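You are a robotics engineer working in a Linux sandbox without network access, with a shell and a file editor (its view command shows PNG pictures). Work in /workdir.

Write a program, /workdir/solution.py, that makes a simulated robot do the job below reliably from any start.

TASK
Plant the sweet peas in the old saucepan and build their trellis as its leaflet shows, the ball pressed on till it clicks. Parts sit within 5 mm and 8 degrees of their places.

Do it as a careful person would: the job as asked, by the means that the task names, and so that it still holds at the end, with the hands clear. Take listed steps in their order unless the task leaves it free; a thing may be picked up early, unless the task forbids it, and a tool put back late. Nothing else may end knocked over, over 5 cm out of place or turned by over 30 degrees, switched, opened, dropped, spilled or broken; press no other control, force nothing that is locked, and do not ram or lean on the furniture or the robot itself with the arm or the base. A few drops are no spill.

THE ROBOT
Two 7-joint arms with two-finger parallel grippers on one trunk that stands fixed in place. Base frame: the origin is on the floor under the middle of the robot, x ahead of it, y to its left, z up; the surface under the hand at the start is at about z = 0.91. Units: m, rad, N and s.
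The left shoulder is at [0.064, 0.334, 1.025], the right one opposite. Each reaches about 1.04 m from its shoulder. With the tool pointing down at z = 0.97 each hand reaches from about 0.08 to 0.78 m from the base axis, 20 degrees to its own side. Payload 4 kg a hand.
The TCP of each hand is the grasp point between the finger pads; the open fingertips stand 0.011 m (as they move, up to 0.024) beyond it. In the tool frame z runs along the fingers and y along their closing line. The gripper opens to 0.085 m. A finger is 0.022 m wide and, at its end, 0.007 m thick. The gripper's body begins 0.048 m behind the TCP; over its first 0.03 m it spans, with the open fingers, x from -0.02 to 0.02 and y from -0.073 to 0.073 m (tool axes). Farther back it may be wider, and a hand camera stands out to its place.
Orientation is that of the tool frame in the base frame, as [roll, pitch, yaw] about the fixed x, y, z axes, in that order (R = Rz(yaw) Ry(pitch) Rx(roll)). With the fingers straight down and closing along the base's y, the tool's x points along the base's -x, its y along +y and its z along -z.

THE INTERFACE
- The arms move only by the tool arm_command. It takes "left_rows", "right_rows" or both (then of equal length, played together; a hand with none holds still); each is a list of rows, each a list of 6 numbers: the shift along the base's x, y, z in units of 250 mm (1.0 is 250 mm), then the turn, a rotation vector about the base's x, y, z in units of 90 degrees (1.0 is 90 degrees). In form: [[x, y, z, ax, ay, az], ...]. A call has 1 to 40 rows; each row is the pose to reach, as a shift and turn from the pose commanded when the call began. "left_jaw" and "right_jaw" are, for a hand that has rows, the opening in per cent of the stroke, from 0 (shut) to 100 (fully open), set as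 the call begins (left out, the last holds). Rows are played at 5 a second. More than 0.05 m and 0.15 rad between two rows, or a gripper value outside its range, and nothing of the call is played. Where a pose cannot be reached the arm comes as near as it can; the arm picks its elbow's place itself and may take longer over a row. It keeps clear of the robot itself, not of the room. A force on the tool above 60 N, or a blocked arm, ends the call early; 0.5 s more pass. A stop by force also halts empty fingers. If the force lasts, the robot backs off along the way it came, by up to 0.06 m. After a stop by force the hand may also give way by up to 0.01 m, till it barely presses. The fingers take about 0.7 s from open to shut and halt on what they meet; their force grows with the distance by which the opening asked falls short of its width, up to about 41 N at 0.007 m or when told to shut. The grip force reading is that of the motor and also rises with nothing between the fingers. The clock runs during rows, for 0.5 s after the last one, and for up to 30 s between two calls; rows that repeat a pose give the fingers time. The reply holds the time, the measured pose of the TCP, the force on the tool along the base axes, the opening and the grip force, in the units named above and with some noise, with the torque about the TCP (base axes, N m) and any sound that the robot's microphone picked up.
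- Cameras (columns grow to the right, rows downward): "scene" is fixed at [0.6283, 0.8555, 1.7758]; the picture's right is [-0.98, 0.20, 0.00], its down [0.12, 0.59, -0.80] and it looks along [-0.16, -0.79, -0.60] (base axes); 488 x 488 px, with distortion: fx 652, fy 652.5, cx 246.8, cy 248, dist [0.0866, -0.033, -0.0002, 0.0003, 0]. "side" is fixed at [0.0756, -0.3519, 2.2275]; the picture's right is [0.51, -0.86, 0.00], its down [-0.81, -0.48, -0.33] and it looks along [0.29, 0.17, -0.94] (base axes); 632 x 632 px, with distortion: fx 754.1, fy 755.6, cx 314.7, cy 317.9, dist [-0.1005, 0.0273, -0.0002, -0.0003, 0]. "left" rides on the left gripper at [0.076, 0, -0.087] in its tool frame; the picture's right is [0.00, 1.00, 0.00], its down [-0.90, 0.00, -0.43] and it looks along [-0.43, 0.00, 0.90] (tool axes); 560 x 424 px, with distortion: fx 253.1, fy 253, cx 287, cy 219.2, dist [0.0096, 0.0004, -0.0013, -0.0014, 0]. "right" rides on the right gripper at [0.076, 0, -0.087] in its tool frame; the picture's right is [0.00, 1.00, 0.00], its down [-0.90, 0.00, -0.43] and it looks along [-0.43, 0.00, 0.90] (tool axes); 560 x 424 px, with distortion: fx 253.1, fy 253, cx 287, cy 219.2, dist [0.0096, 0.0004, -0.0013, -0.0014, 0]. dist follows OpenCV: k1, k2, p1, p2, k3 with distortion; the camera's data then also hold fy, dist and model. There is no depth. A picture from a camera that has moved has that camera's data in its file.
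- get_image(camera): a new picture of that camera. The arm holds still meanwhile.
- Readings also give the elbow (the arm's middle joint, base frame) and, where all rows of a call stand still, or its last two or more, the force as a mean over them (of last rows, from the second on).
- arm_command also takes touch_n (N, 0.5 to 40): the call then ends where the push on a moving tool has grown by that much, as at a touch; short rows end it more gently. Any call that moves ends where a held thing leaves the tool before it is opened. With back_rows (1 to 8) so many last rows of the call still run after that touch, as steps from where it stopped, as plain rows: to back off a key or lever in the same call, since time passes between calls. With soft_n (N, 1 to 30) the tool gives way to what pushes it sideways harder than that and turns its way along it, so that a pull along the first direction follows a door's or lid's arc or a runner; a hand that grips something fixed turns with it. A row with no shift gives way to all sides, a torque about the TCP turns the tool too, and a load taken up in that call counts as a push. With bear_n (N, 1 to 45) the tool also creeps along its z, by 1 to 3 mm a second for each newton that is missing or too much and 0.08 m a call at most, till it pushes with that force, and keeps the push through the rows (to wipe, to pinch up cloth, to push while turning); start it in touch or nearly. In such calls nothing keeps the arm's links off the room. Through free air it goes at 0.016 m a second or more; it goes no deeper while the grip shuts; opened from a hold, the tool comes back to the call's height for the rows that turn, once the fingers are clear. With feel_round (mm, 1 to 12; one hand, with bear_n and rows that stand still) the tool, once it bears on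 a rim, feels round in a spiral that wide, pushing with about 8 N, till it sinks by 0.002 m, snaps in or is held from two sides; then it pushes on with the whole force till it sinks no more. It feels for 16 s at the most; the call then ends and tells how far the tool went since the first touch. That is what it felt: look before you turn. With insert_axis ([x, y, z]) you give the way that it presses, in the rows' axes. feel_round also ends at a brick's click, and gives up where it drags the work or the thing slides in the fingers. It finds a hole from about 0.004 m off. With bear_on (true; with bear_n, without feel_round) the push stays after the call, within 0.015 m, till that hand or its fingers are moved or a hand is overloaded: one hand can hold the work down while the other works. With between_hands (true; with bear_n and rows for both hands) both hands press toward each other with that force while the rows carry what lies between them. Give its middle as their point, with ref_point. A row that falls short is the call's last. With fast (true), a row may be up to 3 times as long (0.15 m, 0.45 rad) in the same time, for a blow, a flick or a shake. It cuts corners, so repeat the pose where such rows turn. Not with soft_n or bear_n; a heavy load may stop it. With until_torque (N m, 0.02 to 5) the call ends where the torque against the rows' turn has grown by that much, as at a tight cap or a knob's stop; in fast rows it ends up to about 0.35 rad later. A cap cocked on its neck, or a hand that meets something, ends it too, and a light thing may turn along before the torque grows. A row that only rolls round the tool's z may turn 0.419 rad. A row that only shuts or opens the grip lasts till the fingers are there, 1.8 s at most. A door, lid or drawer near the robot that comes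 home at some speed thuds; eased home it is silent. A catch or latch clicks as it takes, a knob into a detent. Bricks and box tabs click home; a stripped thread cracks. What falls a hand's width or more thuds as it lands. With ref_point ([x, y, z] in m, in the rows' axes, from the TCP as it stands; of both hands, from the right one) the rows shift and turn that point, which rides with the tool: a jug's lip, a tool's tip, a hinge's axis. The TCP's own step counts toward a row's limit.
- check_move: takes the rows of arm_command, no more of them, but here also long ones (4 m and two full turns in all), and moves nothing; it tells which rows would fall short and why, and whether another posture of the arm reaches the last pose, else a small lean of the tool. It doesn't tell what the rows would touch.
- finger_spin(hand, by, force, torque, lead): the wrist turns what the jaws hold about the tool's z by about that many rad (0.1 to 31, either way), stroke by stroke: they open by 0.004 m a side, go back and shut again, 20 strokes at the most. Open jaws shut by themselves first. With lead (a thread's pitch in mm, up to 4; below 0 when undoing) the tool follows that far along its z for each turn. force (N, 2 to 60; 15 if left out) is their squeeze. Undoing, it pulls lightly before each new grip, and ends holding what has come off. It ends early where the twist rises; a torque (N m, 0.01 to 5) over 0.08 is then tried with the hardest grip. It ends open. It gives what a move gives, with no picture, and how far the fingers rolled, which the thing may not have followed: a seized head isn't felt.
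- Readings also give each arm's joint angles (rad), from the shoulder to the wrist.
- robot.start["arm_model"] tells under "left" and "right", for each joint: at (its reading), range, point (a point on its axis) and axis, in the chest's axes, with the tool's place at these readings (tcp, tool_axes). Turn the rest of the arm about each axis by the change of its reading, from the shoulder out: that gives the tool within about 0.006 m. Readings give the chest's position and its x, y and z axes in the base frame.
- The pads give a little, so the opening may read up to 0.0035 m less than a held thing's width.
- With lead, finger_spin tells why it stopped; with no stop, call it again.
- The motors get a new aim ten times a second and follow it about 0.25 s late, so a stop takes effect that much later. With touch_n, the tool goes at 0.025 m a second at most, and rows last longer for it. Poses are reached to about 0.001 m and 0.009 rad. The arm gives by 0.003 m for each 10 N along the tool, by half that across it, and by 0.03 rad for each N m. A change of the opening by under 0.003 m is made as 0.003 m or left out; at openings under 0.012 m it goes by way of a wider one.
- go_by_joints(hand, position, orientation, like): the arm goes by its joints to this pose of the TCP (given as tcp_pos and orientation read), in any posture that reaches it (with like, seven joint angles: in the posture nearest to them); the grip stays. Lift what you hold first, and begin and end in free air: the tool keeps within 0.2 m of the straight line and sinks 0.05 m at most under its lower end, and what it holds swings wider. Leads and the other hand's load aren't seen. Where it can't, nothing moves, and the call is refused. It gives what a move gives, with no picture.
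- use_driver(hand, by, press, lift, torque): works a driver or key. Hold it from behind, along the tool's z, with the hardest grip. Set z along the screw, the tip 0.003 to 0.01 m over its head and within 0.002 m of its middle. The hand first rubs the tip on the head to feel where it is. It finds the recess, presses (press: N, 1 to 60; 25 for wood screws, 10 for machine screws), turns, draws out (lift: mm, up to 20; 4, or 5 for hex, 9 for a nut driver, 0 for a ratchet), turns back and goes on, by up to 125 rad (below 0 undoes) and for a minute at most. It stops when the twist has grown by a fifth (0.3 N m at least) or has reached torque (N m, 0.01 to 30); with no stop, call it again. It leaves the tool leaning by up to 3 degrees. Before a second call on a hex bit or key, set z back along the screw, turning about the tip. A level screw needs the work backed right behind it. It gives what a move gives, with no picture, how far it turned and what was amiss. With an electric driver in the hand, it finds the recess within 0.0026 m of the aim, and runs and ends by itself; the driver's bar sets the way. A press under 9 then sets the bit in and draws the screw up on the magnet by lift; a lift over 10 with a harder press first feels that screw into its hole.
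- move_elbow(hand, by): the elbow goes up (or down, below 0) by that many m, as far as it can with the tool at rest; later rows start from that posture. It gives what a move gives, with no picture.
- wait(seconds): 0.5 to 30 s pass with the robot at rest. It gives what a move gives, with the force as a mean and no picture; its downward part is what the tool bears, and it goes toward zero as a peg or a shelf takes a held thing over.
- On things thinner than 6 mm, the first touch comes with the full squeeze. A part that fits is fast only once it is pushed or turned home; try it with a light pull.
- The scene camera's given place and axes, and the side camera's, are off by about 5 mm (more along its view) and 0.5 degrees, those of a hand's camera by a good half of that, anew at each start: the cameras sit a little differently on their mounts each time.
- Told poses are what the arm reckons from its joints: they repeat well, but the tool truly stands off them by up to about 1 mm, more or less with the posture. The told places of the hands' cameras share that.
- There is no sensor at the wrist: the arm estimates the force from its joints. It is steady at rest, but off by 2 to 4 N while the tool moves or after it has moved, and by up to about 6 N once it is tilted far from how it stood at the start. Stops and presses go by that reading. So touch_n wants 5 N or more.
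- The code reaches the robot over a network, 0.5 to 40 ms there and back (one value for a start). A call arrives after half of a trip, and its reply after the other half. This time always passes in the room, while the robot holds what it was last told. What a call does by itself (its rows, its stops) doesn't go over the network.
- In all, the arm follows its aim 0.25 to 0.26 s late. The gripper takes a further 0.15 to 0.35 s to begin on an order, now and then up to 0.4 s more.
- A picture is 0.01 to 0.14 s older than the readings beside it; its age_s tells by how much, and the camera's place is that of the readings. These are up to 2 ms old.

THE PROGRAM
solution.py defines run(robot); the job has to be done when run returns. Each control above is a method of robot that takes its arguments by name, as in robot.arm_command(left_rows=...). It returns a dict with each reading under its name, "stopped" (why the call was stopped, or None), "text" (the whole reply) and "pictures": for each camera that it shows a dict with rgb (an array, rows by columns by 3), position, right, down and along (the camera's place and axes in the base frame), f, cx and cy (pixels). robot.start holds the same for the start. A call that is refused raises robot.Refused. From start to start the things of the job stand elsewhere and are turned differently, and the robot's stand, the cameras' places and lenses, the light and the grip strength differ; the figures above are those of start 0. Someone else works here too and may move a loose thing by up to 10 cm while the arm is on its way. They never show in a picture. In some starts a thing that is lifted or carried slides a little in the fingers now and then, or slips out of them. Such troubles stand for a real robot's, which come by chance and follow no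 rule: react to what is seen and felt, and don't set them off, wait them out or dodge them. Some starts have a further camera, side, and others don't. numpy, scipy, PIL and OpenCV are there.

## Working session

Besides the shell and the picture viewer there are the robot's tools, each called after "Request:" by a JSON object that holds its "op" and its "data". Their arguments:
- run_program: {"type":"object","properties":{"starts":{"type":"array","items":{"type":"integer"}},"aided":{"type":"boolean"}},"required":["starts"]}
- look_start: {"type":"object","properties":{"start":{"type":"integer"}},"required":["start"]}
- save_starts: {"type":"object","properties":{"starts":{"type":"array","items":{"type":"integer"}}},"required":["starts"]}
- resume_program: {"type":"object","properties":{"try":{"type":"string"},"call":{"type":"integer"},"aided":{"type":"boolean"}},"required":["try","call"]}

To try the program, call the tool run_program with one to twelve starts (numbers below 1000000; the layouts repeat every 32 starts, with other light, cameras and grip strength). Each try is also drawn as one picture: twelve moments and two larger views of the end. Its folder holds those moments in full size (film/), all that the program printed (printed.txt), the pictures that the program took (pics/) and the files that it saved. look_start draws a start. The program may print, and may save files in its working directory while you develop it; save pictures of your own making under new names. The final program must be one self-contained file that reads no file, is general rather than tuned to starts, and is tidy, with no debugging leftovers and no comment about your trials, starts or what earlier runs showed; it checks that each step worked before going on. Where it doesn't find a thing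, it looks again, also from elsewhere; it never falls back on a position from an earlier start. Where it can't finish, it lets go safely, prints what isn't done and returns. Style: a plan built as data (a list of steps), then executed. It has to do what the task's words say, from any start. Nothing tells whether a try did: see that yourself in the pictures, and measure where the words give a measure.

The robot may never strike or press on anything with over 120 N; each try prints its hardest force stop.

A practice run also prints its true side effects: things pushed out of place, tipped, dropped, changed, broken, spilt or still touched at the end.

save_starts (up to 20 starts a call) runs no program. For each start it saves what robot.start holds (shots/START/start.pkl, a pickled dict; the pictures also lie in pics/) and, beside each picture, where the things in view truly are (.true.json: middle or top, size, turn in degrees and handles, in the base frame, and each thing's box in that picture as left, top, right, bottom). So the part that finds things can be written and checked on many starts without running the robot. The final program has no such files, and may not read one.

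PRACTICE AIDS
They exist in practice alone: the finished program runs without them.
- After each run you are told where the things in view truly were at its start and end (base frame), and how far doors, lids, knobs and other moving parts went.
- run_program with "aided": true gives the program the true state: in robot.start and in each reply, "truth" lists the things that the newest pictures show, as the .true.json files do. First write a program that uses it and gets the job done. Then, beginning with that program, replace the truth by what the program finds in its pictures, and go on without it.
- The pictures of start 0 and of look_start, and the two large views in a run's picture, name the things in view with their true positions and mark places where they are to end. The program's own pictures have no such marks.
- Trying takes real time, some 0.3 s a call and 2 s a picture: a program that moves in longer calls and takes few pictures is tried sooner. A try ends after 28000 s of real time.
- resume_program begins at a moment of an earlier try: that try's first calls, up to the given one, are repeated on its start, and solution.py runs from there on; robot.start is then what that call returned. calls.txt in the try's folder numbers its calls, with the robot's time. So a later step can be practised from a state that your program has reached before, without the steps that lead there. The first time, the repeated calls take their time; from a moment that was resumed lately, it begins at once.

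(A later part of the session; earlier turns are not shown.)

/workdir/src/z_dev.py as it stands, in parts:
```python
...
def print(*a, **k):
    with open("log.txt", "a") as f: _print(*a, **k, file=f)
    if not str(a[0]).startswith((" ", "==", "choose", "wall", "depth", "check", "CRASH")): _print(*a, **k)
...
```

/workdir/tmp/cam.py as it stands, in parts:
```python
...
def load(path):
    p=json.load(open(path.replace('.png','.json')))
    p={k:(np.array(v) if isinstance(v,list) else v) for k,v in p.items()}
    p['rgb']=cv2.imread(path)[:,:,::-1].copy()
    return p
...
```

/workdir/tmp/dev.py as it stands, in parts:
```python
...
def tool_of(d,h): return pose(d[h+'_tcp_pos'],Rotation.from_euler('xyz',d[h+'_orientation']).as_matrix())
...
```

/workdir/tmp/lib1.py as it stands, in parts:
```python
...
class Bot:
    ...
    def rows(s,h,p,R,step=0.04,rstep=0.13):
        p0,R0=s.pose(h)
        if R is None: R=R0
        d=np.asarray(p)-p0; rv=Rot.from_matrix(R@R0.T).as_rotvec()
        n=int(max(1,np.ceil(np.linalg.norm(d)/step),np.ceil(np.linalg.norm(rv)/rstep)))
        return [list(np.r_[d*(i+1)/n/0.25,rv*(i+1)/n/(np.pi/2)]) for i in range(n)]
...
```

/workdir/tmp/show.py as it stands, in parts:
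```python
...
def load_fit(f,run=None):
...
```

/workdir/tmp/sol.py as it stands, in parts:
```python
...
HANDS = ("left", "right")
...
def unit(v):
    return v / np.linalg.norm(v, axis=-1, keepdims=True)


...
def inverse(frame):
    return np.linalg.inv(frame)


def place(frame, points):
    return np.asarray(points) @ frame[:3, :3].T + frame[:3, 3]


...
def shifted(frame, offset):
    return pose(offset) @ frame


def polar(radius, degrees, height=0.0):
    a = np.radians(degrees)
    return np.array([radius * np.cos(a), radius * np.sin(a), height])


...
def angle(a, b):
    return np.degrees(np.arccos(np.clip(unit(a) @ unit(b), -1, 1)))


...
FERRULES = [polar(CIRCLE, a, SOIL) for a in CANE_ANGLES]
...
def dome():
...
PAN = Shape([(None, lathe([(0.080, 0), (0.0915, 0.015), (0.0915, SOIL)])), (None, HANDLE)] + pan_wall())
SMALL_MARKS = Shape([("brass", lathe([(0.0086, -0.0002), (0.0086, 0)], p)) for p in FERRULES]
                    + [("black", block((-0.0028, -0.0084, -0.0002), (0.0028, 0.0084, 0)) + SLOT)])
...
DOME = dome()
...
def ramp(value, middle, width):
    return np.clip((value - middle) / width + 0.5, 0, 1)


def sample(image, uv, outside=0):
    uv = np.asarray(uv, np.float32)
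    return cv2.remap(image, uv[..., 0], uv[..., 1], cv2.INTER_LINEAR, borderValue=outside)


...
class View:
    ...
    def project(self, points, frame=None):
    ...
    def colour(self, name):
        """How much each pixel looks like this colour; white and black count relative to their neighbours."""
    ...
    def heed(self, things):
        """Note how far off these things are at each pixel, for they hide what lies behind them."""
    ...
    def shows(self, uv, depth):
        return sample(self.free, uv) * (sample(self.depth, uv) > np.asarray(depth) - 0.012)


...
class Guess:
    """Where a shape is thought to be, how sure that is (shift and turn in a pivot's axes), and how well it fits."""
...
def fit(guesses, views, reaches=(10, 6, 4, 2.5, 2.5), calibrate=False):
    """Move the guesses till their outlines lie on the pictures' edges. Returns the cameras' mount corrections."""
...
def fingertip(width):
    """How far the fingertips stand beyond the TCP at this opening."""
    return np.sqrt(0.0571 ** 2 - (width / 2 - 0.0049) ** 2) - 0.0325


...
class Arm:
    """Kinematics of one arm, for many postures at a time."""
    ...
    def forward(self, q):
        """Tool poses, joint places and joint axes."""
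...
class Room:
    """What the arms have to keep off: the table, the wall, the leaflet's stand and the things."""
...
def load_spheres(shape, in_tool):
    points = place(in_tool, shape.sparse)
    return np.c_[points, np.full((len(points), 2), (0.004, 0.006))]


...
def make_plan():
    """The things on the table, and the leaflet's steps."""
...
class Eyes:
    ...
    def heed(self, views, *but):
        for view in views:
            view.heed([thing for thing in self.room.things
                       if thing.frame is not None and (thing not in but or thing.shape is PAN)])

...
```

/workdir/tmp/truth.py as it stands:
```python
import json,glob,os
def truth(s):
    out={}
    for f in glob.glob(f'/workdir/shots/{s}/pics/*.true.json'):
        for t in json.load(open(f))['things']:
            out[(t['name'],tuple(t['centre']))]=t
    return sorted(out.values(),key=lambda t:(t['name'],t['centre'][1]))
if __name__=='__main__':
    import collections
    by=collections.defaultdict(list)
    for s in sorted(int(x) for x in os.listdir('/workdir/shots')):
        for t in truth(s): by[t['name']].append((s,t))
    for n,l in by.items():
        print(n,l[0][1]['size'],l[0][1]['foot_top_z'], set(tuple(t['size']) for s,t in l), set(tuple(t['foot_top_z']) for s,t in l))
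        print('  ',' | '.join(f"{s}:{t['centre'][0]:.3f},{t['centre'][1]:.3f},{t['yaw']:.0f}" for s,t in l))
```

```bash
cd /workdir; grep -h "^   ball" runs/02*/log.txt | cut -c1-140; grep -h "confirm.*BALL" runs/02*/log.txt | cut -c1-120; python tmp/show.py 022_start5 413 418 420 426 && cp tmp/a.png tmp/b.png && python tmp/show.py 022_start8 364 369 374 && echo ok
```

```text
   ball: err[-2.1 -0.2 0.6] true z[0.91, 0.94] tilt 90 yaw 39.0 (mine -260.7)
   ball: err[-1.1 -0.2 0.1] true z[1.263, 1.302] tilt 0 yaw -168.0 (mine -74.5)
   ball: err[-0.4 -1.8 -1.5] true z[0.91, 0.94] tilt 90 yaw -5.0 (mine -100.8)
   ball: err[-1.3 -0.5 0.7] true z[1.263, 1.302] tilt 0 yaw -145.0 (mine -44.0)
   ball: err[0.3 -0.5 0.4] true z[0.91, 0.94] tilt 90 yaw -20.0 (mine -11.1)
   ball: err[-0.0 0.4 0.7] true z[0.91, 0.94] tilt 90 yaw -4.0 (mine 86.6)
   ball: err[1.1 0.2 0.6] true z[1.263, 1.302] tilt 0 yaw -142.0 (mine -60.5)
   ball: err[-1.0 1.2 1.0] true z[0.91, 0.94] tilt 90 yaw -154.0 (mine -41.2)
   ball: err[0.4 -2.3 0.2] true z[0.91, 0.94] tilt 90 yaw 23.0 (mine 17.1)
   ball: err[-0.7 -0.3 0.4] true z[0.91, 0.94] tilt 90 yaw -155.0 (mine 18.2)
   ball: err[1.0 0.4 0.8] true z[0.91, 0.94] tilt 90 yaw -20.0 (mine -234.8)
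   ball: err[0.2 0.7 0.7] true z[0.91, 0.94] tilt 90 yaw -4.0 (mine -195.9)
   ball: err[9.5 1.4 1.1] true z[0.91, 0.94] tilt 90 yaw -161.0 (mine 69.7)
   ball: err[-0.4 -0.8 0.6] true z[0.91, 0.94] tilt 90 yaw 19.0 (mine -195.7)
   ball: err[-1.0 0.2 0.6] true z[0.91, 0.94] tilt 90 yaw 66.0 (mine -56.2)
   ball: err[-1.0 0.4 0.7] true z[0.91, 0.94] tilt 90 yaw -170.0 (mine -30.4)
   ball: err[0.3 -1.2 0.5] true z[0.91, 0.94] tilt 90 yaw 34.0 (mine 74.4)
  fit 306_confirm_44: BALL [-0.1 -0.1 0.0|-3.6 2.4 -0.0] 93/96
  fit 366_confirm_51: BALL [-0.2 0.9 0.0|0.5 7.3 -5.2] 62/62
  fit 384_confirm_53: BALL [-0.0 -0.0 0.0|0.1 -2.8 -0.1] 57/86,41/41
  fit 387_confirm_54: BALL [0.0 -0.9 0.0|-3.4 1.9 -0.4] 77/85
  fit 385_confirm_60: BALL [-0.1 0.2 0.0|2.0 3.8 2.2] 74/94
  fit 423_confirm_65: BALL [-0.0 -0.0 -0.0|0.0 -0.2 0.0] 84/92,35/40
  fit 426_confirm_66: BALL [0.9 -1.1 -0.0|-0.0 -5.2 3.0] 89/92
  fit 578_confirm_69: BALL [0.2 -0.2 -0.0|-0.5 -0.1 2.0] 53/83,12/39
  fit 334_confirm_46: BALL [-1.0 -0.0 0.0|0.8 3.4 -0.4] 80/88
  fit 377_confirm_92: BALL [0.4 1.5 0.0|-1.5 1.4 -1.7] 75/94
  fit 355_confirm_84: BALL [-0.7 -0.3 0.0|-1.3 -1.4 -0.0] 72/77
  fit 413_confirm_94: BALL [-0.1 -0.3 0.0|-0.8 0.0 -0.2] 43/77
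  fit 349_confirm_85: BALL [0.8 0.1 0.0|-1.6 1.5 -0.4] 72/92
  fit 404_confirm_93: BALL [0.3 0.1 -0.0|0.3 -0.8 2.8] 26/87
  fit 408_confirm_94: BALL [-0.0 -0.0 0.0|-0.4 -0.7 0.0] 81/87,0/0,22/22
  fit 414_confirm_95: BALL [0.4 0.6 0.0|2.2 -2.3 0.0] 89/91
  fit 360_confirm_89: BALL [0.0 0.0 0.0|0.0 0.0 0.0] 0/90
  fit 364_confirm_90: BALL [0.1 -0.0 0.0|0.6 -3.2 -0.2] 108/114,0/0,38/40
  fit 369_confirm_91: BALL [0.7 -1.0 -0.0|1.4 1.7 0.7] 46/77
ok
```

View /workdir/tmp/b.png

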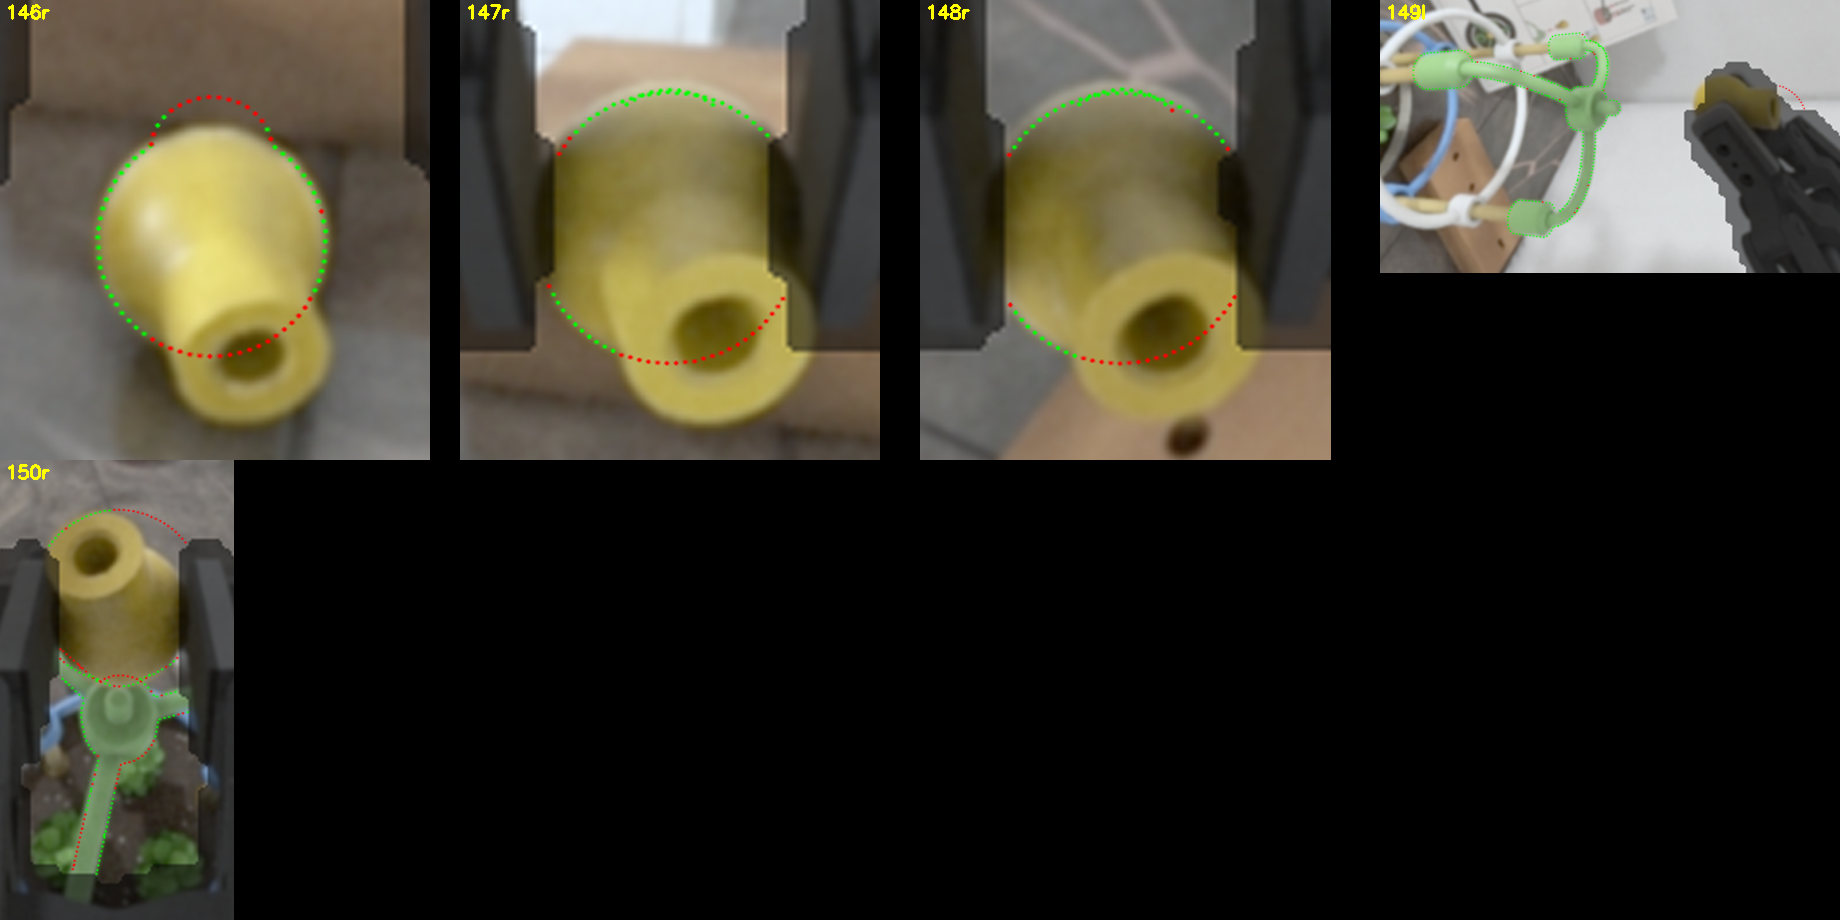

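View /workdir/tmp/a.png

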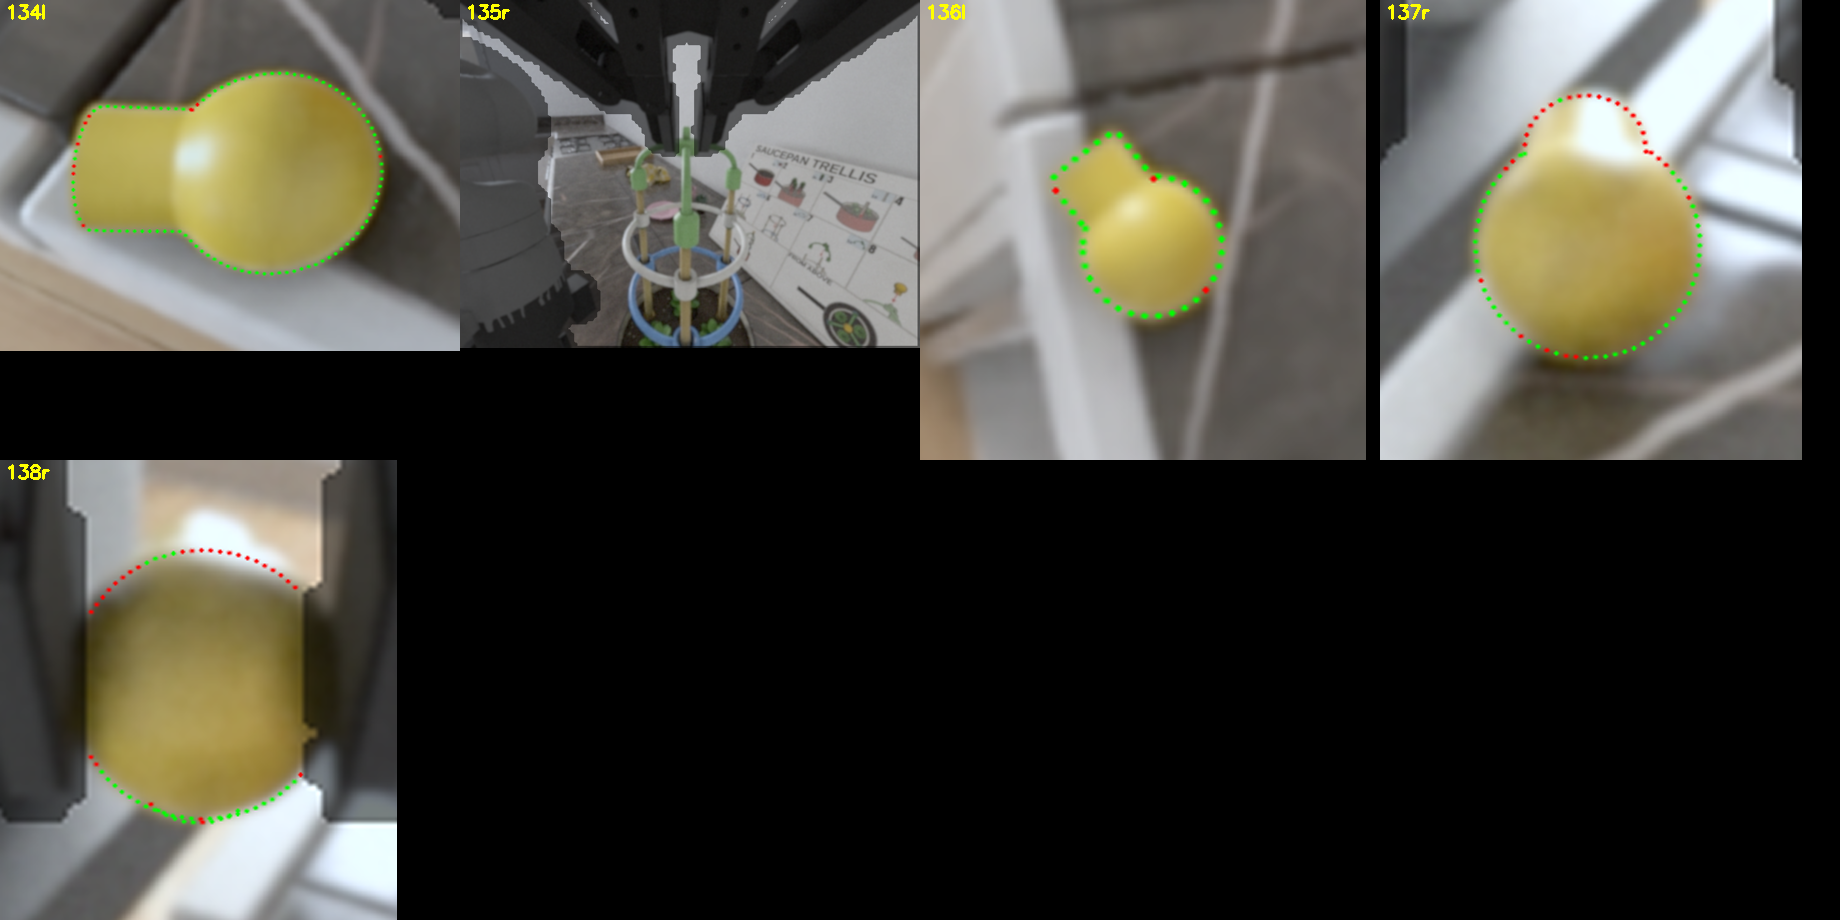

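```bash
cd /workdir/tmp; cat dev.py | head -40; cat > t13.py <<'E'
import pickle,sys,glob
from dev import *
import sol
def moves(run):
    out=[]
    with open(f'/workdir/runs/{run}/moves.pkl','rb') as f:
        while True:
            try: out.append(pickle.load(f))
            except EOFError: return {m[0]:m for m in out}
if __name__=='__main__':
    M=moves('022_start3'); st=pickle.load(open('/workdir/runs/022_start3/state_322.pkl','rb'))
    start=pickle.load(open('/workdir/shots/3/start.pkl','rb'))
    things,steps=make_plan(); room=Room(); room.things=things; room.floor,room.wall,room.back=st['room']
    for t,(f,p,l) in zip(things,st['things']): t.frame=f
    arm=Arm(start,'right'); dome=things[8]
    for n in range(331,338):
        m=M[n]; print(n,m[1],m[3].get('t'),m[3].get('right_tcp_pos'),m[3].get('right_wrist_force'),m[3].get('right_ft_torque'),m[3].get('right_width'),m[3].get('right_grip_force'))
    q0=np.array(M[332][3]['right_joint angles']); T=arm.forward(q0[None])[0][0]; it=inverse(T)@dome.frame; load=load_spheres(DOME,it)
    qa=np.array(M[333][3]['right_joint angles']); qb=np.array(M[335][3]['right_joint angles']); print(qa,qb)
    Ts=arm.forward(np.linspace(qa,qb,12))[0]
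    for T in Ts:
        p=place(T@it,DOME.cloud)
        print(T[:3,3].round(3), 'tilt %.0f'%angle((T@it)[:3,2],Z), {t.name:round(1000*t.shape.tree.query(place(inverse(t.frame),p))[0].min()) for t in things if t is not dome and t.shape.tree.query(place(inverse(t.frame),p))[0].min()<0.06})
E
python t13.py; cd ..; for r in runs/02[02]_*; do echo $r $(grep -A12 "choose dome" $r/log.txt | grep -m1 "jaw=0" | sed 's/.* w0/w0/') $(grep -A12 "choose label" $r/log.txt | grep -m1 "jaw=0" | sed 's/.* w0/w0/'); done; grep -h -B4 -A3 "slipped" runs/02[02]_start[47]/log.txt | cut -c1-190
```

```text
import time,sys
from sol import *
import cam, mont
from truth import truth
np.set_printoptions(precision=4,suppress=True,linewidth=170)
def tool_of(d,h): return pose(d[h+'_tcp_pos'],Rotation.from_euler('xyz',d[h+'_orientation']).as_matrix())
def start_views(s):
    d=cam.start(s); sp=np.vstack([Arm(d,h).spheres(np.array([d[h+'_joint angles']]),hand_spheres(d[h+'_width']))[0] for h in HANDS])
    return [View(d['pictures'][h],h,np.eye(4),sp) for h in HANDS]
_d=cam.start(0); MOUNT=inverse(tool_of(_d,'left'))@camera_pose(_d['pictures']['left'])
def file_view(f,width=0.085,corr=np.eye(4)):
    p=cam.load(f); h='left' if 'left' in f else 'right'
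    return View(p,h,corr,carry((camera_pose(p)@inverse(MOUNT))[None],hand_spheres(width))[0])
def draw(view,items,sc=2,crop=False):
    im=mont.g(np.clip(view.image,0,255))[:,:,::-1].copy(); im[view.free<0.5]//=2
    im=cv2.resize(im,None,fx=sc,fy=sc,interpolation=cv2.INTER_CUBIC); allp=[]
    for shape,frame in items:
        pts,nr,col=outline(shape,frame,view,view.frame)
        if not len(pts): continue
        uv=view.project(place(frame,pts))[0]; f,c=edges(view,uv,nr,col,2.5*shape.rough//0.5*0.5); allp.append(uv)
        for p,ff,cc in zip(uv,f,c):
            cv2.circle(im,tuple(np.round(((p+0.5)*sc-0.5)*16).astype(int)),12,(0,255,0) if cc>0.5 and abs(ff)<1.2*shape.rough else (0,0,255),-1,cv2.LINE_AA,4)
    if crop and allp:
        a=np.vstack(allp); lo=np.maximum((a.min(0)-20)*sc,0).astype(int); hi=((a.max(0)+20)*sc).astype(int); im=im[lo[1]:hi[1],lo[0]:hi[0]]
    return cv2.rotate(im,cv2.ROTATE_180)
def true_frames(T):
    out={}
    for t in T:
        n=t['name']; c=np.array(t['centre']); R=turn(Z,t['yaw']+90); b=np.r_[c[:2],t['foot_top_z'][0]]
        off={'old red saucepan':(0,-0.0655,0),'green trellis dome':(-0.016,0,0),'blue trellis hoop':(-0.004,0,0),'white trellis hoop':(-0.003,0,0)}.get(n,(0,0,0))
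        out.setdefault(n,[]).append(shifted(R@pose(off),b))
    return out
331 arm_command 462.1 [0.4139, 0.0162, 0.9706] [-1.8, -2.1, 1.7] [-0.21, -0.22, 0.07] 0.0208 0.1
332 arm_command 463.5 [0.4139, 0.0161, 0.9705] [-1.5, -1.7, 0.9] [-0.08, -0.14, 0.04] 0.0067 28.8
333 arm_command 465.4 [0.415, 0.0152, 1.0218] [-2.0, -1.6, -0.6] [0.09, -0.13, -0.17] 0.0067 28.5
334 get_image None None None None None None
335 go_by_joints 467.9 [0.4622, 0.0571, 1.1724] [-1.3, -0.8, -0.3] [-0.1, -0.18, -0.11] 0.007 28.6
336 get_image None None None None None None
337 go_by_joints 471.5 [0.477, -0.232, 1.3125] [0.2, 0.7, 1.3] [-0.24, 0.29, 0.03] 0.007 28.5
[ 1.386  0.257  1.121  2.119 -1.319  0.831  1.806] [ 1.314  0.159  1.061  1.868 -1.342  0.929  1.669]
[0.415 0.015 1.022] tilt 1 {'saucepan': 32}
[0.42  0.02  1.034] tilt 1 {'saucepan': 35}
[0.426 0.025 1.047] tilt 2 {'saucepan': 40}
[0.431 0.03  1.06 ] tilt 4 {'saucepan': 46}
[0.436 0.034 1.073] tilt 5 {'saucepan': 48}
[0.44  0.038 1.087] tilt 7 {'saucepan': 45}
[0.445 0.042 1.101] tilt 8 {'saucepan': 47}
[0.449 0.046 1.115] tilt 10 {'saucepan': 52}
[0.452 0.049 1.129] tilt 11 {}
[0.456 0.052 1.143] tilt 12 {}
[0.459 0.055 1.158] tilt 14 {}
[0.462 0.057 1.172] tilt 15 {}
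runs/020_start1 w0.0068 g35 w0.0169 g35
runs/020_start11 w0.0068 g44 w0.0160 g44
runs/020_start3 w0.0067 g29 w0.0163 g29
runs/020_start4 w0.0068 g22 w0.0161 g23
runs/022_start0 w0.0163 g41
runs/022_start10 w0.0068 g42 w0.0160 g41
runs/022_start12 w0.0160 g28
runs/022_start3 w0.0067 g29 w0.0163 g28
runs/022_start4 w0.0068 g23 w0.0161 g22
runs/022_start5 w0.0069 g30 w0.0160 g30
runs/022_start6 w0.0068 g37 w0.0165 g37
runs/022_start7 w0.0068 g25 w0.0160 g25
runs/022_start8 w0.0067 g28 w0.0165 g28
runs/022_start9 w0.0164 g41
  fit 205_confirm_28: ? [0.1 -0.1 -0.0|-0.0 -0.0 -0.0] 360/382
  #207 t288 r arm touch=8 p[ 0.5765 -0.3572  1.1047] F[-0.6 -2.7  1.5] w0.0223 g0  
  #208 t289 r arm jaw=0 p[ 0.5764 -0.3572  1.1046] F[-0.3 -1.6  0.3] w0.0077 g23  
  #210 t292 r go_  p[ 0.5661 -0.3199  1.1694] F[-4.   4.9  5.7] w0.0000 g19 stopped (right hand): the held thing left the tool qerr 0.38
Trouble with step 'stand cane 3 in its ferrule': the part slipped out of the right hand.
  #211 t294 r arm jaw=17 p[ 0.5671 -0.3207  1.1685] F[ 0.7 -1.1  0.2] w0.0149 g0  
  #215 t300 r go_  p[ 0.4927 -0.3854  1.2079] F[-0.8 -0.1 -0.4] w0.0149 g0  qerr 0.23
  #216 t302 r go_  p[ 0.4783 -0.3626  1.2056] F[-0.4 -0.6 -0.5] w0.0149 g0  qerr 0.40
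--
  fit 173_confirm_35: ? [-0.8 0.4 0.0|-0.0 0.0 -0.1] 975/1054
  #175 t252 r arm touch=8 p[ 0.5518 -0.3349  1.1056] F[ 0.6 -1.2  2.7] w0.0228 g0  
  #176 t253 r arm jaw=0 p[ 0.5509 -0.3359  1.1055] F[-0.9 -0.6  2.8] w0.0075 g25  
  #177 t254 r arm  p[ 0.5523 -0.3364  1.149 ] F[-0.6 -0.5  2.5] w0.0000 g20 stopped in row 7 (right hand): the held thing left the tool 
The cane 1 has slipped out of the fingers.
  #179 t256 r arm jaw=17 p[ 0.5515 -0.3362  1.1498] F[-0.8 -0.5  1.2] w0.0150 g0  
  #180 t257 r arm touch=8 p[ 0.5514 -0.3362  1.1497] F[-0.8 -0.4  1.2] w0.0150 g0  
  fit 186_confirm_36: ? [1.2 0.4 -0.2|0.2 0.2 -1.5] 901/1067,470/523
```

```bash
cd /workdir/tmp; sed -n 174,202p ../runs/022_start5/log.txt | cut -c1-170; cat > t14.py <<'E'
# in-finger change (at the pads, tool axes) between the first and the last measure of each carry
import glob,re,sys,pickle
from t13 import *
for run in sys.argv[1:]:
    M=moves(run); first=None; rows=[]
    for f in sorted(glob.glob(f'/workdir/runs/{run}/fit_*_measure_*.pkl'),key=lambda f:int(f.split('_')[-1][:-4])):
        d=pickle.load(open(f,'rb')); n=int(f.split('/')[-1].split('_')[1])
        r=next(M[k][3] for k in range(n,0,-1) if 'left_tcp_pos' in M[k][3])
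        name,frame=d['before'][0][0],d['after'][0]
        h=min(HANDS,key=lambda h:np.linalg.norm(tool_of(r,h)[:3,3]-d['before'][0][3][:3,3]))
        closed=max(k for k in range(1,n) if M[k][2].get(h+'_jaw') is not None)
        it=inverse(tool_of(r,h))@frame
        if first is None or first[0]!=closed: first=(closed,it)
        elif len(d['views'])==2:
            D=it@inverse(first[1]); pad=np.array([0,0,fingertip(r[h+'_width'])-0.008]); t=place(D,pad)-pad; a=np.degrees(Rotation.from_matrix(D[:3,:3]).as_rotvec())
            if (np.linalg.norm(t)>0.003 or abs(a[1])>3) and (not rows or rows[-1]!=closed): print(run,n,name,(1000*t).round(1),a.round(1)); rows.append(closed)
E
python t14.py 022_start{0,3,4,5,6,7,8,9,10,12}
```

```text
  grip #243 moved 0.0 mytilt 0 cane 2: err[0.0 0.3 0.4] true z[0.979, 1.269] tilt 0 yaw -97.0 (mine -97.2)
  fit 245_measure_50: CANE [0.1 -0.0 -0.0|-0.1 0.2 0.0] 173/289
  grip #245 moved 26.8 mytilt 6 cane 2: err[-3.8 -2.3 1.9] true z[1.067, 1.358] tilt 4 yaw -71.0 (mine -71.0)
Step 'stand cane 2 in its ferrule': the cane 2 has slid in the fingers.
  fit 247_measure_51: CANE [-0.1 -0.0 -0.0|-0.1 0.1 0.0] 165/293
  grip #247 moved 0.0 mytilt 6 cane 2: err[-3.6 -2.8 3.1] true z[1.077, 1.368] tilt 4 yaw -71.0 (mine -71.0)
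  fit 249_measure_52: CANE [-0.2 -0.6 -0.0|-0.0 -0.0 -0.0] 63/94
  grip #249 moved 0.0 mytilt 0 cane 2: err[-0.5 -3.6 0.7] true z[1.062, 1.352] tilt 9 yaw -30.0 (mine -30.3)
  #251 t343 l arm jaw=100 p[0.5162 0.0544 1.0376] F[2.2 0.9 1.5] w0.0853 g0  
  fit 255_measure_53: CANE [-0.0 0.0 0.1|-0.0 0.0 0.0] 249/257,136/202; SMALL_MARKS [-0.7 -1.3 -0.1|0.0 -0.0 0.0] 36/55,0/0
  grip #255 moved 25.5 mytilt 9 cane 2: err[0.2 0.8 1.3] true z[1.044, 1.335] tilt 9 yaw -30.0 (mine -30.8)
Step 'stand cane 2 in its ferrule': the cane 2 has slid in the fingers.
  fit 257_measure_54: CANE [0.1 0.7 -0.1|-0.2 0.0 0.0] 119/205
  grip #257 moved 0.0 mytilt 9 cane 2: err[0.1 1.0 1.5] true z[1.054, 1.345] tilt 9 yaw -30.0 (mine -30.7)
  #259 t354 l arm jaw=100 p[0.4828 0.0715 1.0838] F[ 2.1  2.3 -0.7] w0.0853 g0  
  fit 262_measure_55: CANE [-0.1 -0.1 0.0|0.0 -0.0 -0.0] 231/243,156/226; SMALL_MARKS [-0.0 -0.2 -0.1|-0.0 -0.0 -0.0] 32/53,0/0
  grip #262 moved 1.6 mytilt 0 cane 2: err[-0.6 -1.0 -0.7] true z[1.046, 1.336] tilt 1 yaw -30.0 (mine -30.3)
  fit 265_measure_56: CANE [-0.1 -0.1 0.1|-0.0 -0.0 -0.1] 221/256,174/227; SMALL_MARKS [0.1 -0.2 -0.1|0.0 -0.0 0.1] 26/53,0/0
  grip #265 moved 2.2 mytilt 1 cane 2: err[-0.7 -1.2 0.9] true z[0.996, 1.286] tilt 0 yaw -30.0 (mine -30.4)
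  #267 t362 r arm touch=6 p[ 0.416  -0.0469  1.1677] F[-3.8 -0.4  1.4] w0.0076 g29  
  #268 t365 r arm touch=6 p[ 0.4161 -0.0463  1.115 ] F[-2.7 -0.5  5.5] w0.0076 g30  
  fit 270_measure_57: CANE [-0.2 -0.4 0.2|-0.1 0.0 0.0] 127/159,171/205; SMALL_MARKS [0.1 0.2 -0.2|0.0 -0.0 0.2] 34/52,3/9
  grip #270 moved 1.0 mytilt 0 cane 2: err[-0.1 -1.3 1.1] true z[0.925, 1.215] tilt 0 yaw -29.0 (mine -29.8)
  #272 t368 r arm jaw=17 p[ 0.4163 -0.0462  1.1151] F[-2.4 -0.1  0.4] w0.0144 g0  
  #273 t370 r arm touch=8 p[ 0.4058 -0.0846  1.1358] F[-2.7  1.3 -0.3] w0.0144 g0  
  fit 275_find_at_58: CANE [1.5 0.5 1.4|-0.1 0.0 0.0] 284/332,157/226
  fit 275_find_at_59: CANE [0.5 0.3 0.5|-0.2 0.3 0.0] 286/333,159/225
   True cane 2: err[0.2 -0.5 1.5] true z[0.925, 1.215] tilt 0 yaw -29.0 (mine -29.9)
== cane 2 done at call 275 t 370 cpu 53
022_start0 84 SEEDLING [-2.6  0.2 -2.3] [ 0.1  0.5 -0. ]
022_start0 118 SEEDLING [ 3.6  0.5 -2.4] [ 0.2 -1.4 -0. ]
022_start0 159 LABEL [-1.3  0.1 -2.8] [-1.2  1.9 -1.3]
022_start3 149 LABEL [-2.1  0.2 -3. ] [-0.4  0.7 -0.2]
022_start3 178 CANE [ 1.8  0.2 -4.4] [-0.1 -2.4 -0.2]
022_start3 341 DOME [-10.3   0.6   9.7] [  6.6 -79.3   7.8]
022_start4 180 CANE [ 1.4 -0.2 -3.1] [-0.1 -2.6 -0.1]
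022_start4 372 BALL [ 1.4  0.3 -2.2] [0.1 3.  0.2]
022_start5 197 LABEL [-2.3 -0.2 -3.1] [-0.3  0.3 -0.7]
022_start5 217 CANE [ 2.1  0.7 -3.3] [ 0.1 -1.8  0. ]
022_start5 291 CANE [ 1.2  0.3 -3.9] [-0.  -3.5 -0.1]
022_start5 426 BALL [ 16.7   0.5 -19.8] [-0.1 -1.6 -1. ]
022_start6 86 SEEDLING [ 2.5 -0.  -2.2] [-0.  -1.6 -0.1]
022_start6 147 LABEL [ 0.9 -0.3 -3.5] [-0.2 -0.7 -0.5]
022_start6 178 CANE [ 1.2  0.3 -2.6] [-0.2 -3.3  0.3]
022_start7 90 SEEDLING [-3.  -0.3  1.5] [-0.1  0.5  0. ]
022_start7 158 LABEL [-1.7 -0.5 -3. ] [0.1 0.8 0. ]
022_start7 209 CANE [0.3 0.8 1. ] [  0.5 -11.6  -0.5]
022_start7 249 CANE [2.2 0.2 4. ] [-0.1  0.3  0. ]
022_start7 284 CANE [ 1.2 -0.1 -3.3] [-0.4 -1.9 -0.3]
022_start8 89 SEEDLING [ 1.8 -0.4 -3.4] [-0.1 -0.6  0. ]
022_start8 149 LABEL [-2.7  0.3  1.5] [-0.   1.8  0.4]
022_start8 178 CANE [ 1.4 -0.  -3.2] [-0.1 -4.2 -0. ]
022_start9 65 SEEDLING [-1.2 -0.1  5.1] [-0.1  0.3  0. ]
022_start9 126 SEEDLING [ 3.7  0.  -2.4] [-0.1 -0.3 -0. ]
022_start9 263 LABEL [-2.2 -0.  -2.1] [9.4 1.6 9.2]
022_start10 143 LABEL [-2.  -0.5 -5.1] [ 0.3 -2.  -0. ]
022_start10 170 CANE [ 1.3 -0.2 -3.3] [-0.1 -1.2  0.1]
022_start10 209 CANE [-0.4 -0.3  3.5] [-0.  -0.9  0.4]
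022_start10 392 BALL [-0.7  0.  -0.3] [-0.3 -3.2  1.3]
022_start12 159 LABEL [-1.5  0.  -3.6] [0.9 1.1 2.1]
```

```bash
cd /workdir/tmp; cat > t15.py <<'E'
import glob,sys
from show import *
for run in sorted(glob.glob('/workdir/runs/022_*')):
    I=[];O=[];R=[]
    for f in sorted(glob.glob(run+'/fit_*_measure_*.pkl'))[::3]:
        d=pickle.load(open(f,'rb'))
        k=[i for i,b in enumerate(d['before']) if 'MARKS' in b[0]]
        if not k or (run.endswith('9') and int(f.split('_')[-3])>260): continue
        d=load_fit(f); F=d['after'][k[0]]
        for v in d['views']:
            v.heed(d['known']+[NS(shape=PAN,frame=F)])
            for L,r in ((I,0.0073),(O,0.0115)):
                p=place(F,[c+polar(r,a) for c in FERRULES for a in range(0,360,30)]); uv,dep=v.project(p); ok=v.shows([uv],[dep])[0]>0.9
                L+=list(sample(v.hsv,[uv])[0][ok])
            p=place(F,[polar(0.0915,a,z) for a in range(0,360,10) for z in (0.04,0.06,0.08)]); uv,dep=v.project(p); ok=(v.shows([uv],[dep])[0]>0.9)&(((v.frame[:3,3]-p)[:,:2]*unit(p[:,:2]-F[:2,3])).sum(1)>0.05)
            R+=list(sample(v.colour('red'),[uv])[0][ok])
    q=lambda A:' '.join(np.array2string(np.percentile(np.array(A)[:,i],[25,50,75]),precision=2 if i else 0) for i in range(3))
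    print(run[-7:],'in',q(I),'| out',q(O),'| red',np.mean(R).round(2))
E
python t15.py
```

```text
_start0 in [42. 43. 45.] [0.52 0.57 0.62] [0.17 0.22 0.29] | out [25. 30. 36.] [0.3 0.4 0.5] [0.07 0.1  0.13] | red 1.0
start10 in [43. 44. 46.] [0.48 0.53 0.56] [0.25 0.33 0.42] | out [28. 31. 34.] [0.27 0.35 0.45] [0.11 0.15 0.2 ] | red 1.0
start12 in [43. 43. 45.] [0.5  0.55 0.61] [0.2  0.3  0.37] | out [28. 31. 34.] [0.32 0.38 0.48] [0.09 0.12 0.15] | red 1.0
_start3 in [42. 43. 44.] [0.49 0.53 0.58] [0.23 0.29 0.35] | out [30. 32. 35.] [0.32 0.41 0.48] [0.1  0.12 0.14] | red 1.0
_start4 in [41. 43. 44.] [0.55 0.57 0.6 ] [0.16 0.23 0.29] | out [29. 33. 36.] [0.33 0.44 0.55] [0.08 0.09 0.11] | red 1.0
_start5 in [42. 43. 45.] [0.5  0.53 0.57] [0.23 0.31 0.4 ] | out [28. 32. 35.] [0.29 0.37 0.49] [0.1  0.13 0.19] | red 1.0
_start6 in [42. 43. 44.] [0.54 0.58 0.61] [0.18 0.22 0.32] | out [30. 33. 35.] [0.36 0.51 0.6 ] [0.07 0.09 0.12] | red 1.0
_start7 in [42. 44. 45.] [0.5  0.54 0.6 ] [0.22 0.27 0.32] | out [25. 29. 34.] [0.22 0.35 0.48] [0.09 0.13 0.15] | red 0.99
_start8 in [42. 43. 44.] [0.53 0.56 0.61] [0.2  0.23 0.3 ] | out [30. 33. 36.] [0.38 0.48 0.56] [0.08 0.09 0.11] | red 1.0
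_start9 in [43. 44. 46.] [0.49 0.54 0.58] [0.25 0.31 0.35] | out [28. 31. 35.] [0.3  0.36 0.44] [0.1  0.14 0.15] | red 1.0
```

```bash
cd /workdir/tmp; cat > t16.py <<'E'
import glob,sys
from show import *
import sol
data=[]
for run in sorted(glob.glob('/workdir/runs/022_*')):
    for f in sorted(glob.glob(run+'/fit_*_measure_*.pkl'))[::2]:
        d=pickle.load(open(f,'rb'))
        k=[i for i,b in enumerate(d['before']) if 'SMALL' in b[0]]
        if not k or int(f.split('_')[-3])>260 and run.endswith(('9','12','t0')): continue
        d=load_fit(f); F=d['after'][k[0]]
        for v in d['views']: v.heed(d['known']+[NS(shape=PAN,frame=F)])
        data.append((d['views'],F))
print(len(data))
def hs(v,m,w,s):
    hue,sat,val=v.hsv.transpose(2,0,1); off=np.abs((hue-m+180)%360-180); return ramp(w,off,0.7*w)*ramp(sat,s,0.2)*ramp(val,0.06,0.05)
def rel(v):
    l=np.log(v.image.mean(2)+6); return l-cv2.blur(cv2.erode(l,np.ones((9,9))),(9,9))
opts={'old':lambda v:hs(v,46,14,0.36),'narrow':lambda v:hs(v,46,9,0.36),'narrow2':lambda v:hs(v,46,8,0.3),'bright':lambda v:np.log(v.image.mean(2)+6)/0.9,
 'prod':lambda v:hs(v,46,14,0.3)*np.clip(rel(v)/0.7,0,1),'prod2':lambda v:hs(v,45,10,0.3)*np.clip(rel(v)/0.6,0,1),'yb':lambda v:np.log(np.maximum(v.image[...,1]-v.image[...,2],0)+5)/1.0}
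rng=np.random.default_rng(0)
for name,fn in opts.items():
    Q=[];W=[];D=[]
    for V,F in data:
        for v in V: v.maps['brass']=fn(v).astype(np.float32)
        g=Guess(SMALL_MARKS,F,(0.002,0.002,0.0005,0.002,0.002,0.02)); fit([g],V); Q.append(g.quality); D.append(np.linalg.norm((g.frame-F)[:3,3]))
        g=Guess(SMALL_MARKS,shifted(F,polar(0.025,rng.uniform(0,360))),(0.002,0.002,0.0005,0.002,0.002,0.02)); fit([g],V); W.append(g.quality)
    print(name,'true',np.percentile(Q,[0,5,25,50]).round(2),'wrong',np.percentile(W,[50,90,100]).round(2),'shift',(1000*np.percentile(D,[50,95])).round(1))
E
python t16.py
```

```text
93
old true [0.15 0.31 0.5  0.64] wrong [0.07 0.19 0.3 ] shift [0.1 0.3]
narrow true [0.33 0.47 0.7  0.84] wrong [0.04 0.11 0.25] shift [0.2 0.4]
narrow2 true [0.38 0.5  0.72 0.84] wrong [0.04 0.13 0.35] shift [0.2 0.4]
bright true [0.43 0.53 0.72 0.84] wrong [0.09 0.2  0.32] shift [0.2 0.4]
prod true [0.41 0.55 0.76 0.86] wrong [0.03 0.12 0.23] shift [0.2 0.4]
prod2 true [0.41 0.55 0.74 0.87] wrong [0.02 0.09 0.32] shift [0.2 0.4]
yb true [0.46 0.52 0.75 0.92] wrong [0.04 0.12 0.32] shift [0.2 0.5]
```

```bash
cd /workdir/tmp; cat t11.py; cat fake.py; cat ed.py
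```

```text
from show import *
W={'SEEDLING':0.036,'LABEL':0.016,'CANE':0.008,'BLUE_HOOP':0.0244,'WHITE_HOOP':0.0186,'DOME':0.007,'BALL':0.03}
rng=np.random.default_rng(0)
for run in sys.argv[2:]:
  seen=set(); last=None
  for f in sorted(glob.glob(f'/workdir/runs/{run}/fit_*_measure*.pkl')):
    n=int(f.split('fit_')[1][:3])
    if last and n-last<14: continue
    last=n
    d=load_fit(f); name,_,_,tool=d['before'][0]; true=d['after'][0]; shape=d['shapes'][0]
    own=min(d['views'],key=lambda v:np.linalg.norm(v.frame[:3,3]-tool[:3,3])); pads=tool@pose((fingertip(W[name])-0.006)*Z); out=[]
    views=[own] if sys.argv[1]=='own' else d['views']; t0=time.time()
    for sl,deg in ((0,0),(0.008,0),(0.016,0),(0.004,12),(0.003,-40)):
        prior=shifted(pads@turn(Y,deg)@inverse(pads)@true,sl*Z)
        g=Eyes.find_in_fingers(shape,tool,inverse(tool)@prior,W[name],views); e=np.linalg.norm(place(g.frame,shape.sparse)-place(true,shape.sparse),axis=1).max()
        out.append(f'{1000*e:5.1f}/{g.share:.2f}')
    print(run,n,f'{name:10s}',*out,f'{(time.time()-t0)/5:.1f}s')
"""kinematics-only dry run with truth as vision"""
import sys,time,traceback,warnings; warnings.simplefilter('ignore')
import sol
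from dev import *
class Refused(Exception): pass
class Fake:
    Refused=Refused
    def __init__(s,n):
        s.start=cam.start(n); s.r=dict(s.start); s.arms={h:Arm(s.start,h) for h in HANDS}; s.t=0; s.n=0; s.grip=None
    def set(s,h,q):
        T=s.arms[h].forward(q[None])[0][0]; s.r[h+'_joint angles']=list(q); s.r[h+'_tcp_pos']=T[:3,3]; s.r[h+'_orientation']=Rotation.from_matrix(T[:3,:3]).as_euler('xyz'); s.r['stopped']=None; s.r['text']=''; s.n+=1
        return dict(s.r)
    def go_by_joints(s,hand,position,orientation,like):
        s.t+=0.7+3*np.abs(np.array(like)-s.r[hand+'_joint angles']).max(); return s.set(hand,np.array(like))
    def arm_command(s,**k):
        h='left' if 'left_rows' in k else 'right'; q=np.array(s.r[h+'_joint angles']); T=s.arms[h].forward(q[None])[0][0]
        if h+'_jaw' in k: s.r[h+'_width']=k[h+'_jaw']*0.00085 if not s.grip else s.next
        for r in k[h+'_rows']:
            r=np.array(r)*np.repeat([0.25,np.pi/2],3); G=pose(T[:3,3]+r[:3],twist(r)[:3,:3]@T[:3,:3]); q2,ok=s.arms[h].follow(q[None],G); q=q2[0]; s.t+=0.2
            if not ok[0] or s.arms[h].slack(q)<0: print('   !! line unreachable',h,s.arms[h].slack(q)); break
        s.t+=0.5
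        return s.set(h,q)
NAMES={'old red saucepan':'saucepan','cane rack':'rack','beaded cane':'cane','sweet pea label':'label','blue trellis hoop':'blue','white trellis hoop':'white','green trellis dome':'dome','yellow ball finial':'ball','sweet pea seedling':'seedling'}
def setup(n):
    F=Fake(n); G=Gardener(F); T=true_frames(truth(n)); G.room.measure(start_views(n)); G.room.wall=round(G.room.wall/0.05)*0.05+0.001
    fr={NAMES[k]:v for k,v in T.items() if k in NAMES}
    if 'ball' in fr:
        t=[t for t in truth(n) if 'ball' in t['name']][0]; fr['ball']=[pose(t['centre'])@turn(Z,t['yaw'])@turn(Y,90)@pose((0,0,-0.0197))]
    if 'rack' not in fr: fr['rack']=[pose(np.mean([f[:3,3] for f in fr['cane']+fr['label']],0)-0.005*Z,fr['label'][0][:3,:3])]
    def find(thing,*a,**k):
        if thing.frame is None:
            l=fr.get(thing.name.split()[0])
            if l: thing.frame=l.pop()
            else: G.room.things.remove(thing); [st.parts.remove(thing) for st in G.steps if thing in st.parts]; print('  no truth for',thing.name)
        return True
    G.eyes.find=G.eyes.spot=find; G.eyes.confirm=lambda *a:True; G.eyes.heed=lambda *a:None
    class V: hand='left'; told=np.eye(4)
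    G.mover.view=lambda h:V(); sol.fit=lambda *a,**k:{h:np.eye(4) for h in HANDS}; G.room.measure=lambda v:None
    def check(step,part,hand):
        if np.linalg.norm((part.frame-step.entry_pose(G.pan))[:2,3])>0.02: return False
        part.placed=True; part.frame=G.pan.frame@step.seat if step.parts[0].period!=120 else shifted(part.frame,((G.pan.frame@step.seat)[2,3]-part.frame[2,3])*Z); return True
    G.check=check; G.press=lambda st:setattr(G.mover,'snapped',True); G.measure=lambda *a:np.zeros((1,3)); G.log=[]; ch=G.choose
    def choose(st):
        o=ch(st); tz=o[3].tool[:3,:3]; F.next=o[3].width; G.log.append(f'[{o[2]} aside {int(o[1])} lee {G.room.leeway} w {o[3].width} tilt {angle(tz[:,2],-Z):.0f} cost {o[3].cost:.1f}]'); return o
    G.choose=choose
    jaw=G.mover.jaw
    def j(h,w):
        F.grip=abs(w-0.03)<1e-6 and F.next==0.038 or w<0.002; return jaw(h,w)
    G.mover.jaw=j
    return F,G
import pickle
def dump(G,n):
    pickle.dump({'things':{t.name:(t.frame,t.placed) for t in G.room.things},'r':G.mover.readings,'held':G.held and (G.held.part.name,G.held.hand,G.held.in_tool,G.held.width,None),'loads':G.mover.loads},open(f'/tmp/fake{n}.pkl','wb'))
def undump(n):
    F,G=setup(n); d=pickle.load(open(f'/tmp/fake{n}.pkl','rb')); G.room.floor=TABLE
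    for t in list(G.room.things):
        if t.name in d['things']: t.frame,t.placed=d['things'][t.name]
    F.r=dict(d['r']); G.mover.readings=F.r; G.mover.loads=d['loads']
    if d['held']: G.held=Held([t for t in G.room.things if t.name==d['held'][0]][0],*d['held'][1:],False)
    return G,G.steps[sum(t.placed for t in G.room.things)]
if __name__=='__main__':
  sol.print=lambda *a:None if a[0] in ('depth',) else print('   ',*a)
  for n in map(int,sys.argv[1:]):
    t0=time.time(); F,G=setup(n); print(f'== {n} wall {G.room.wall:.3f} back {G.room.back:.3f}')
    try:
        G.eyes.survey(); print(f'survey cpu {time.time()-t0:.1f} sim {F.t:.0f} calls {F.n}')
        for st in G.steps:
            t0=time.time(); s0=F.t; n0=F.n; G.cur=st
            if not [p for p in st.parts if not p.placed]: continue
            G.carry_out(st); print(f'{st.name:30s}',*G.log,f'cpu {time.time()-t0:.1f} sim {F.t-s0:.0f} calls {F.n-n0}'); G.log.clear()
        G.clear_away()
    except Trouble as e: print('TROUBLE',e,[f.name for f in traceback.extract_tb(e.__traceback__)]); dump(G,n)
def sub(f,a,b):
    f='/workdir/src/'+f; s=open(f).read(); assert s.count(a)==1,(f,s.count(a),a); open(f,'w').write(s.replace(a,b))
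```

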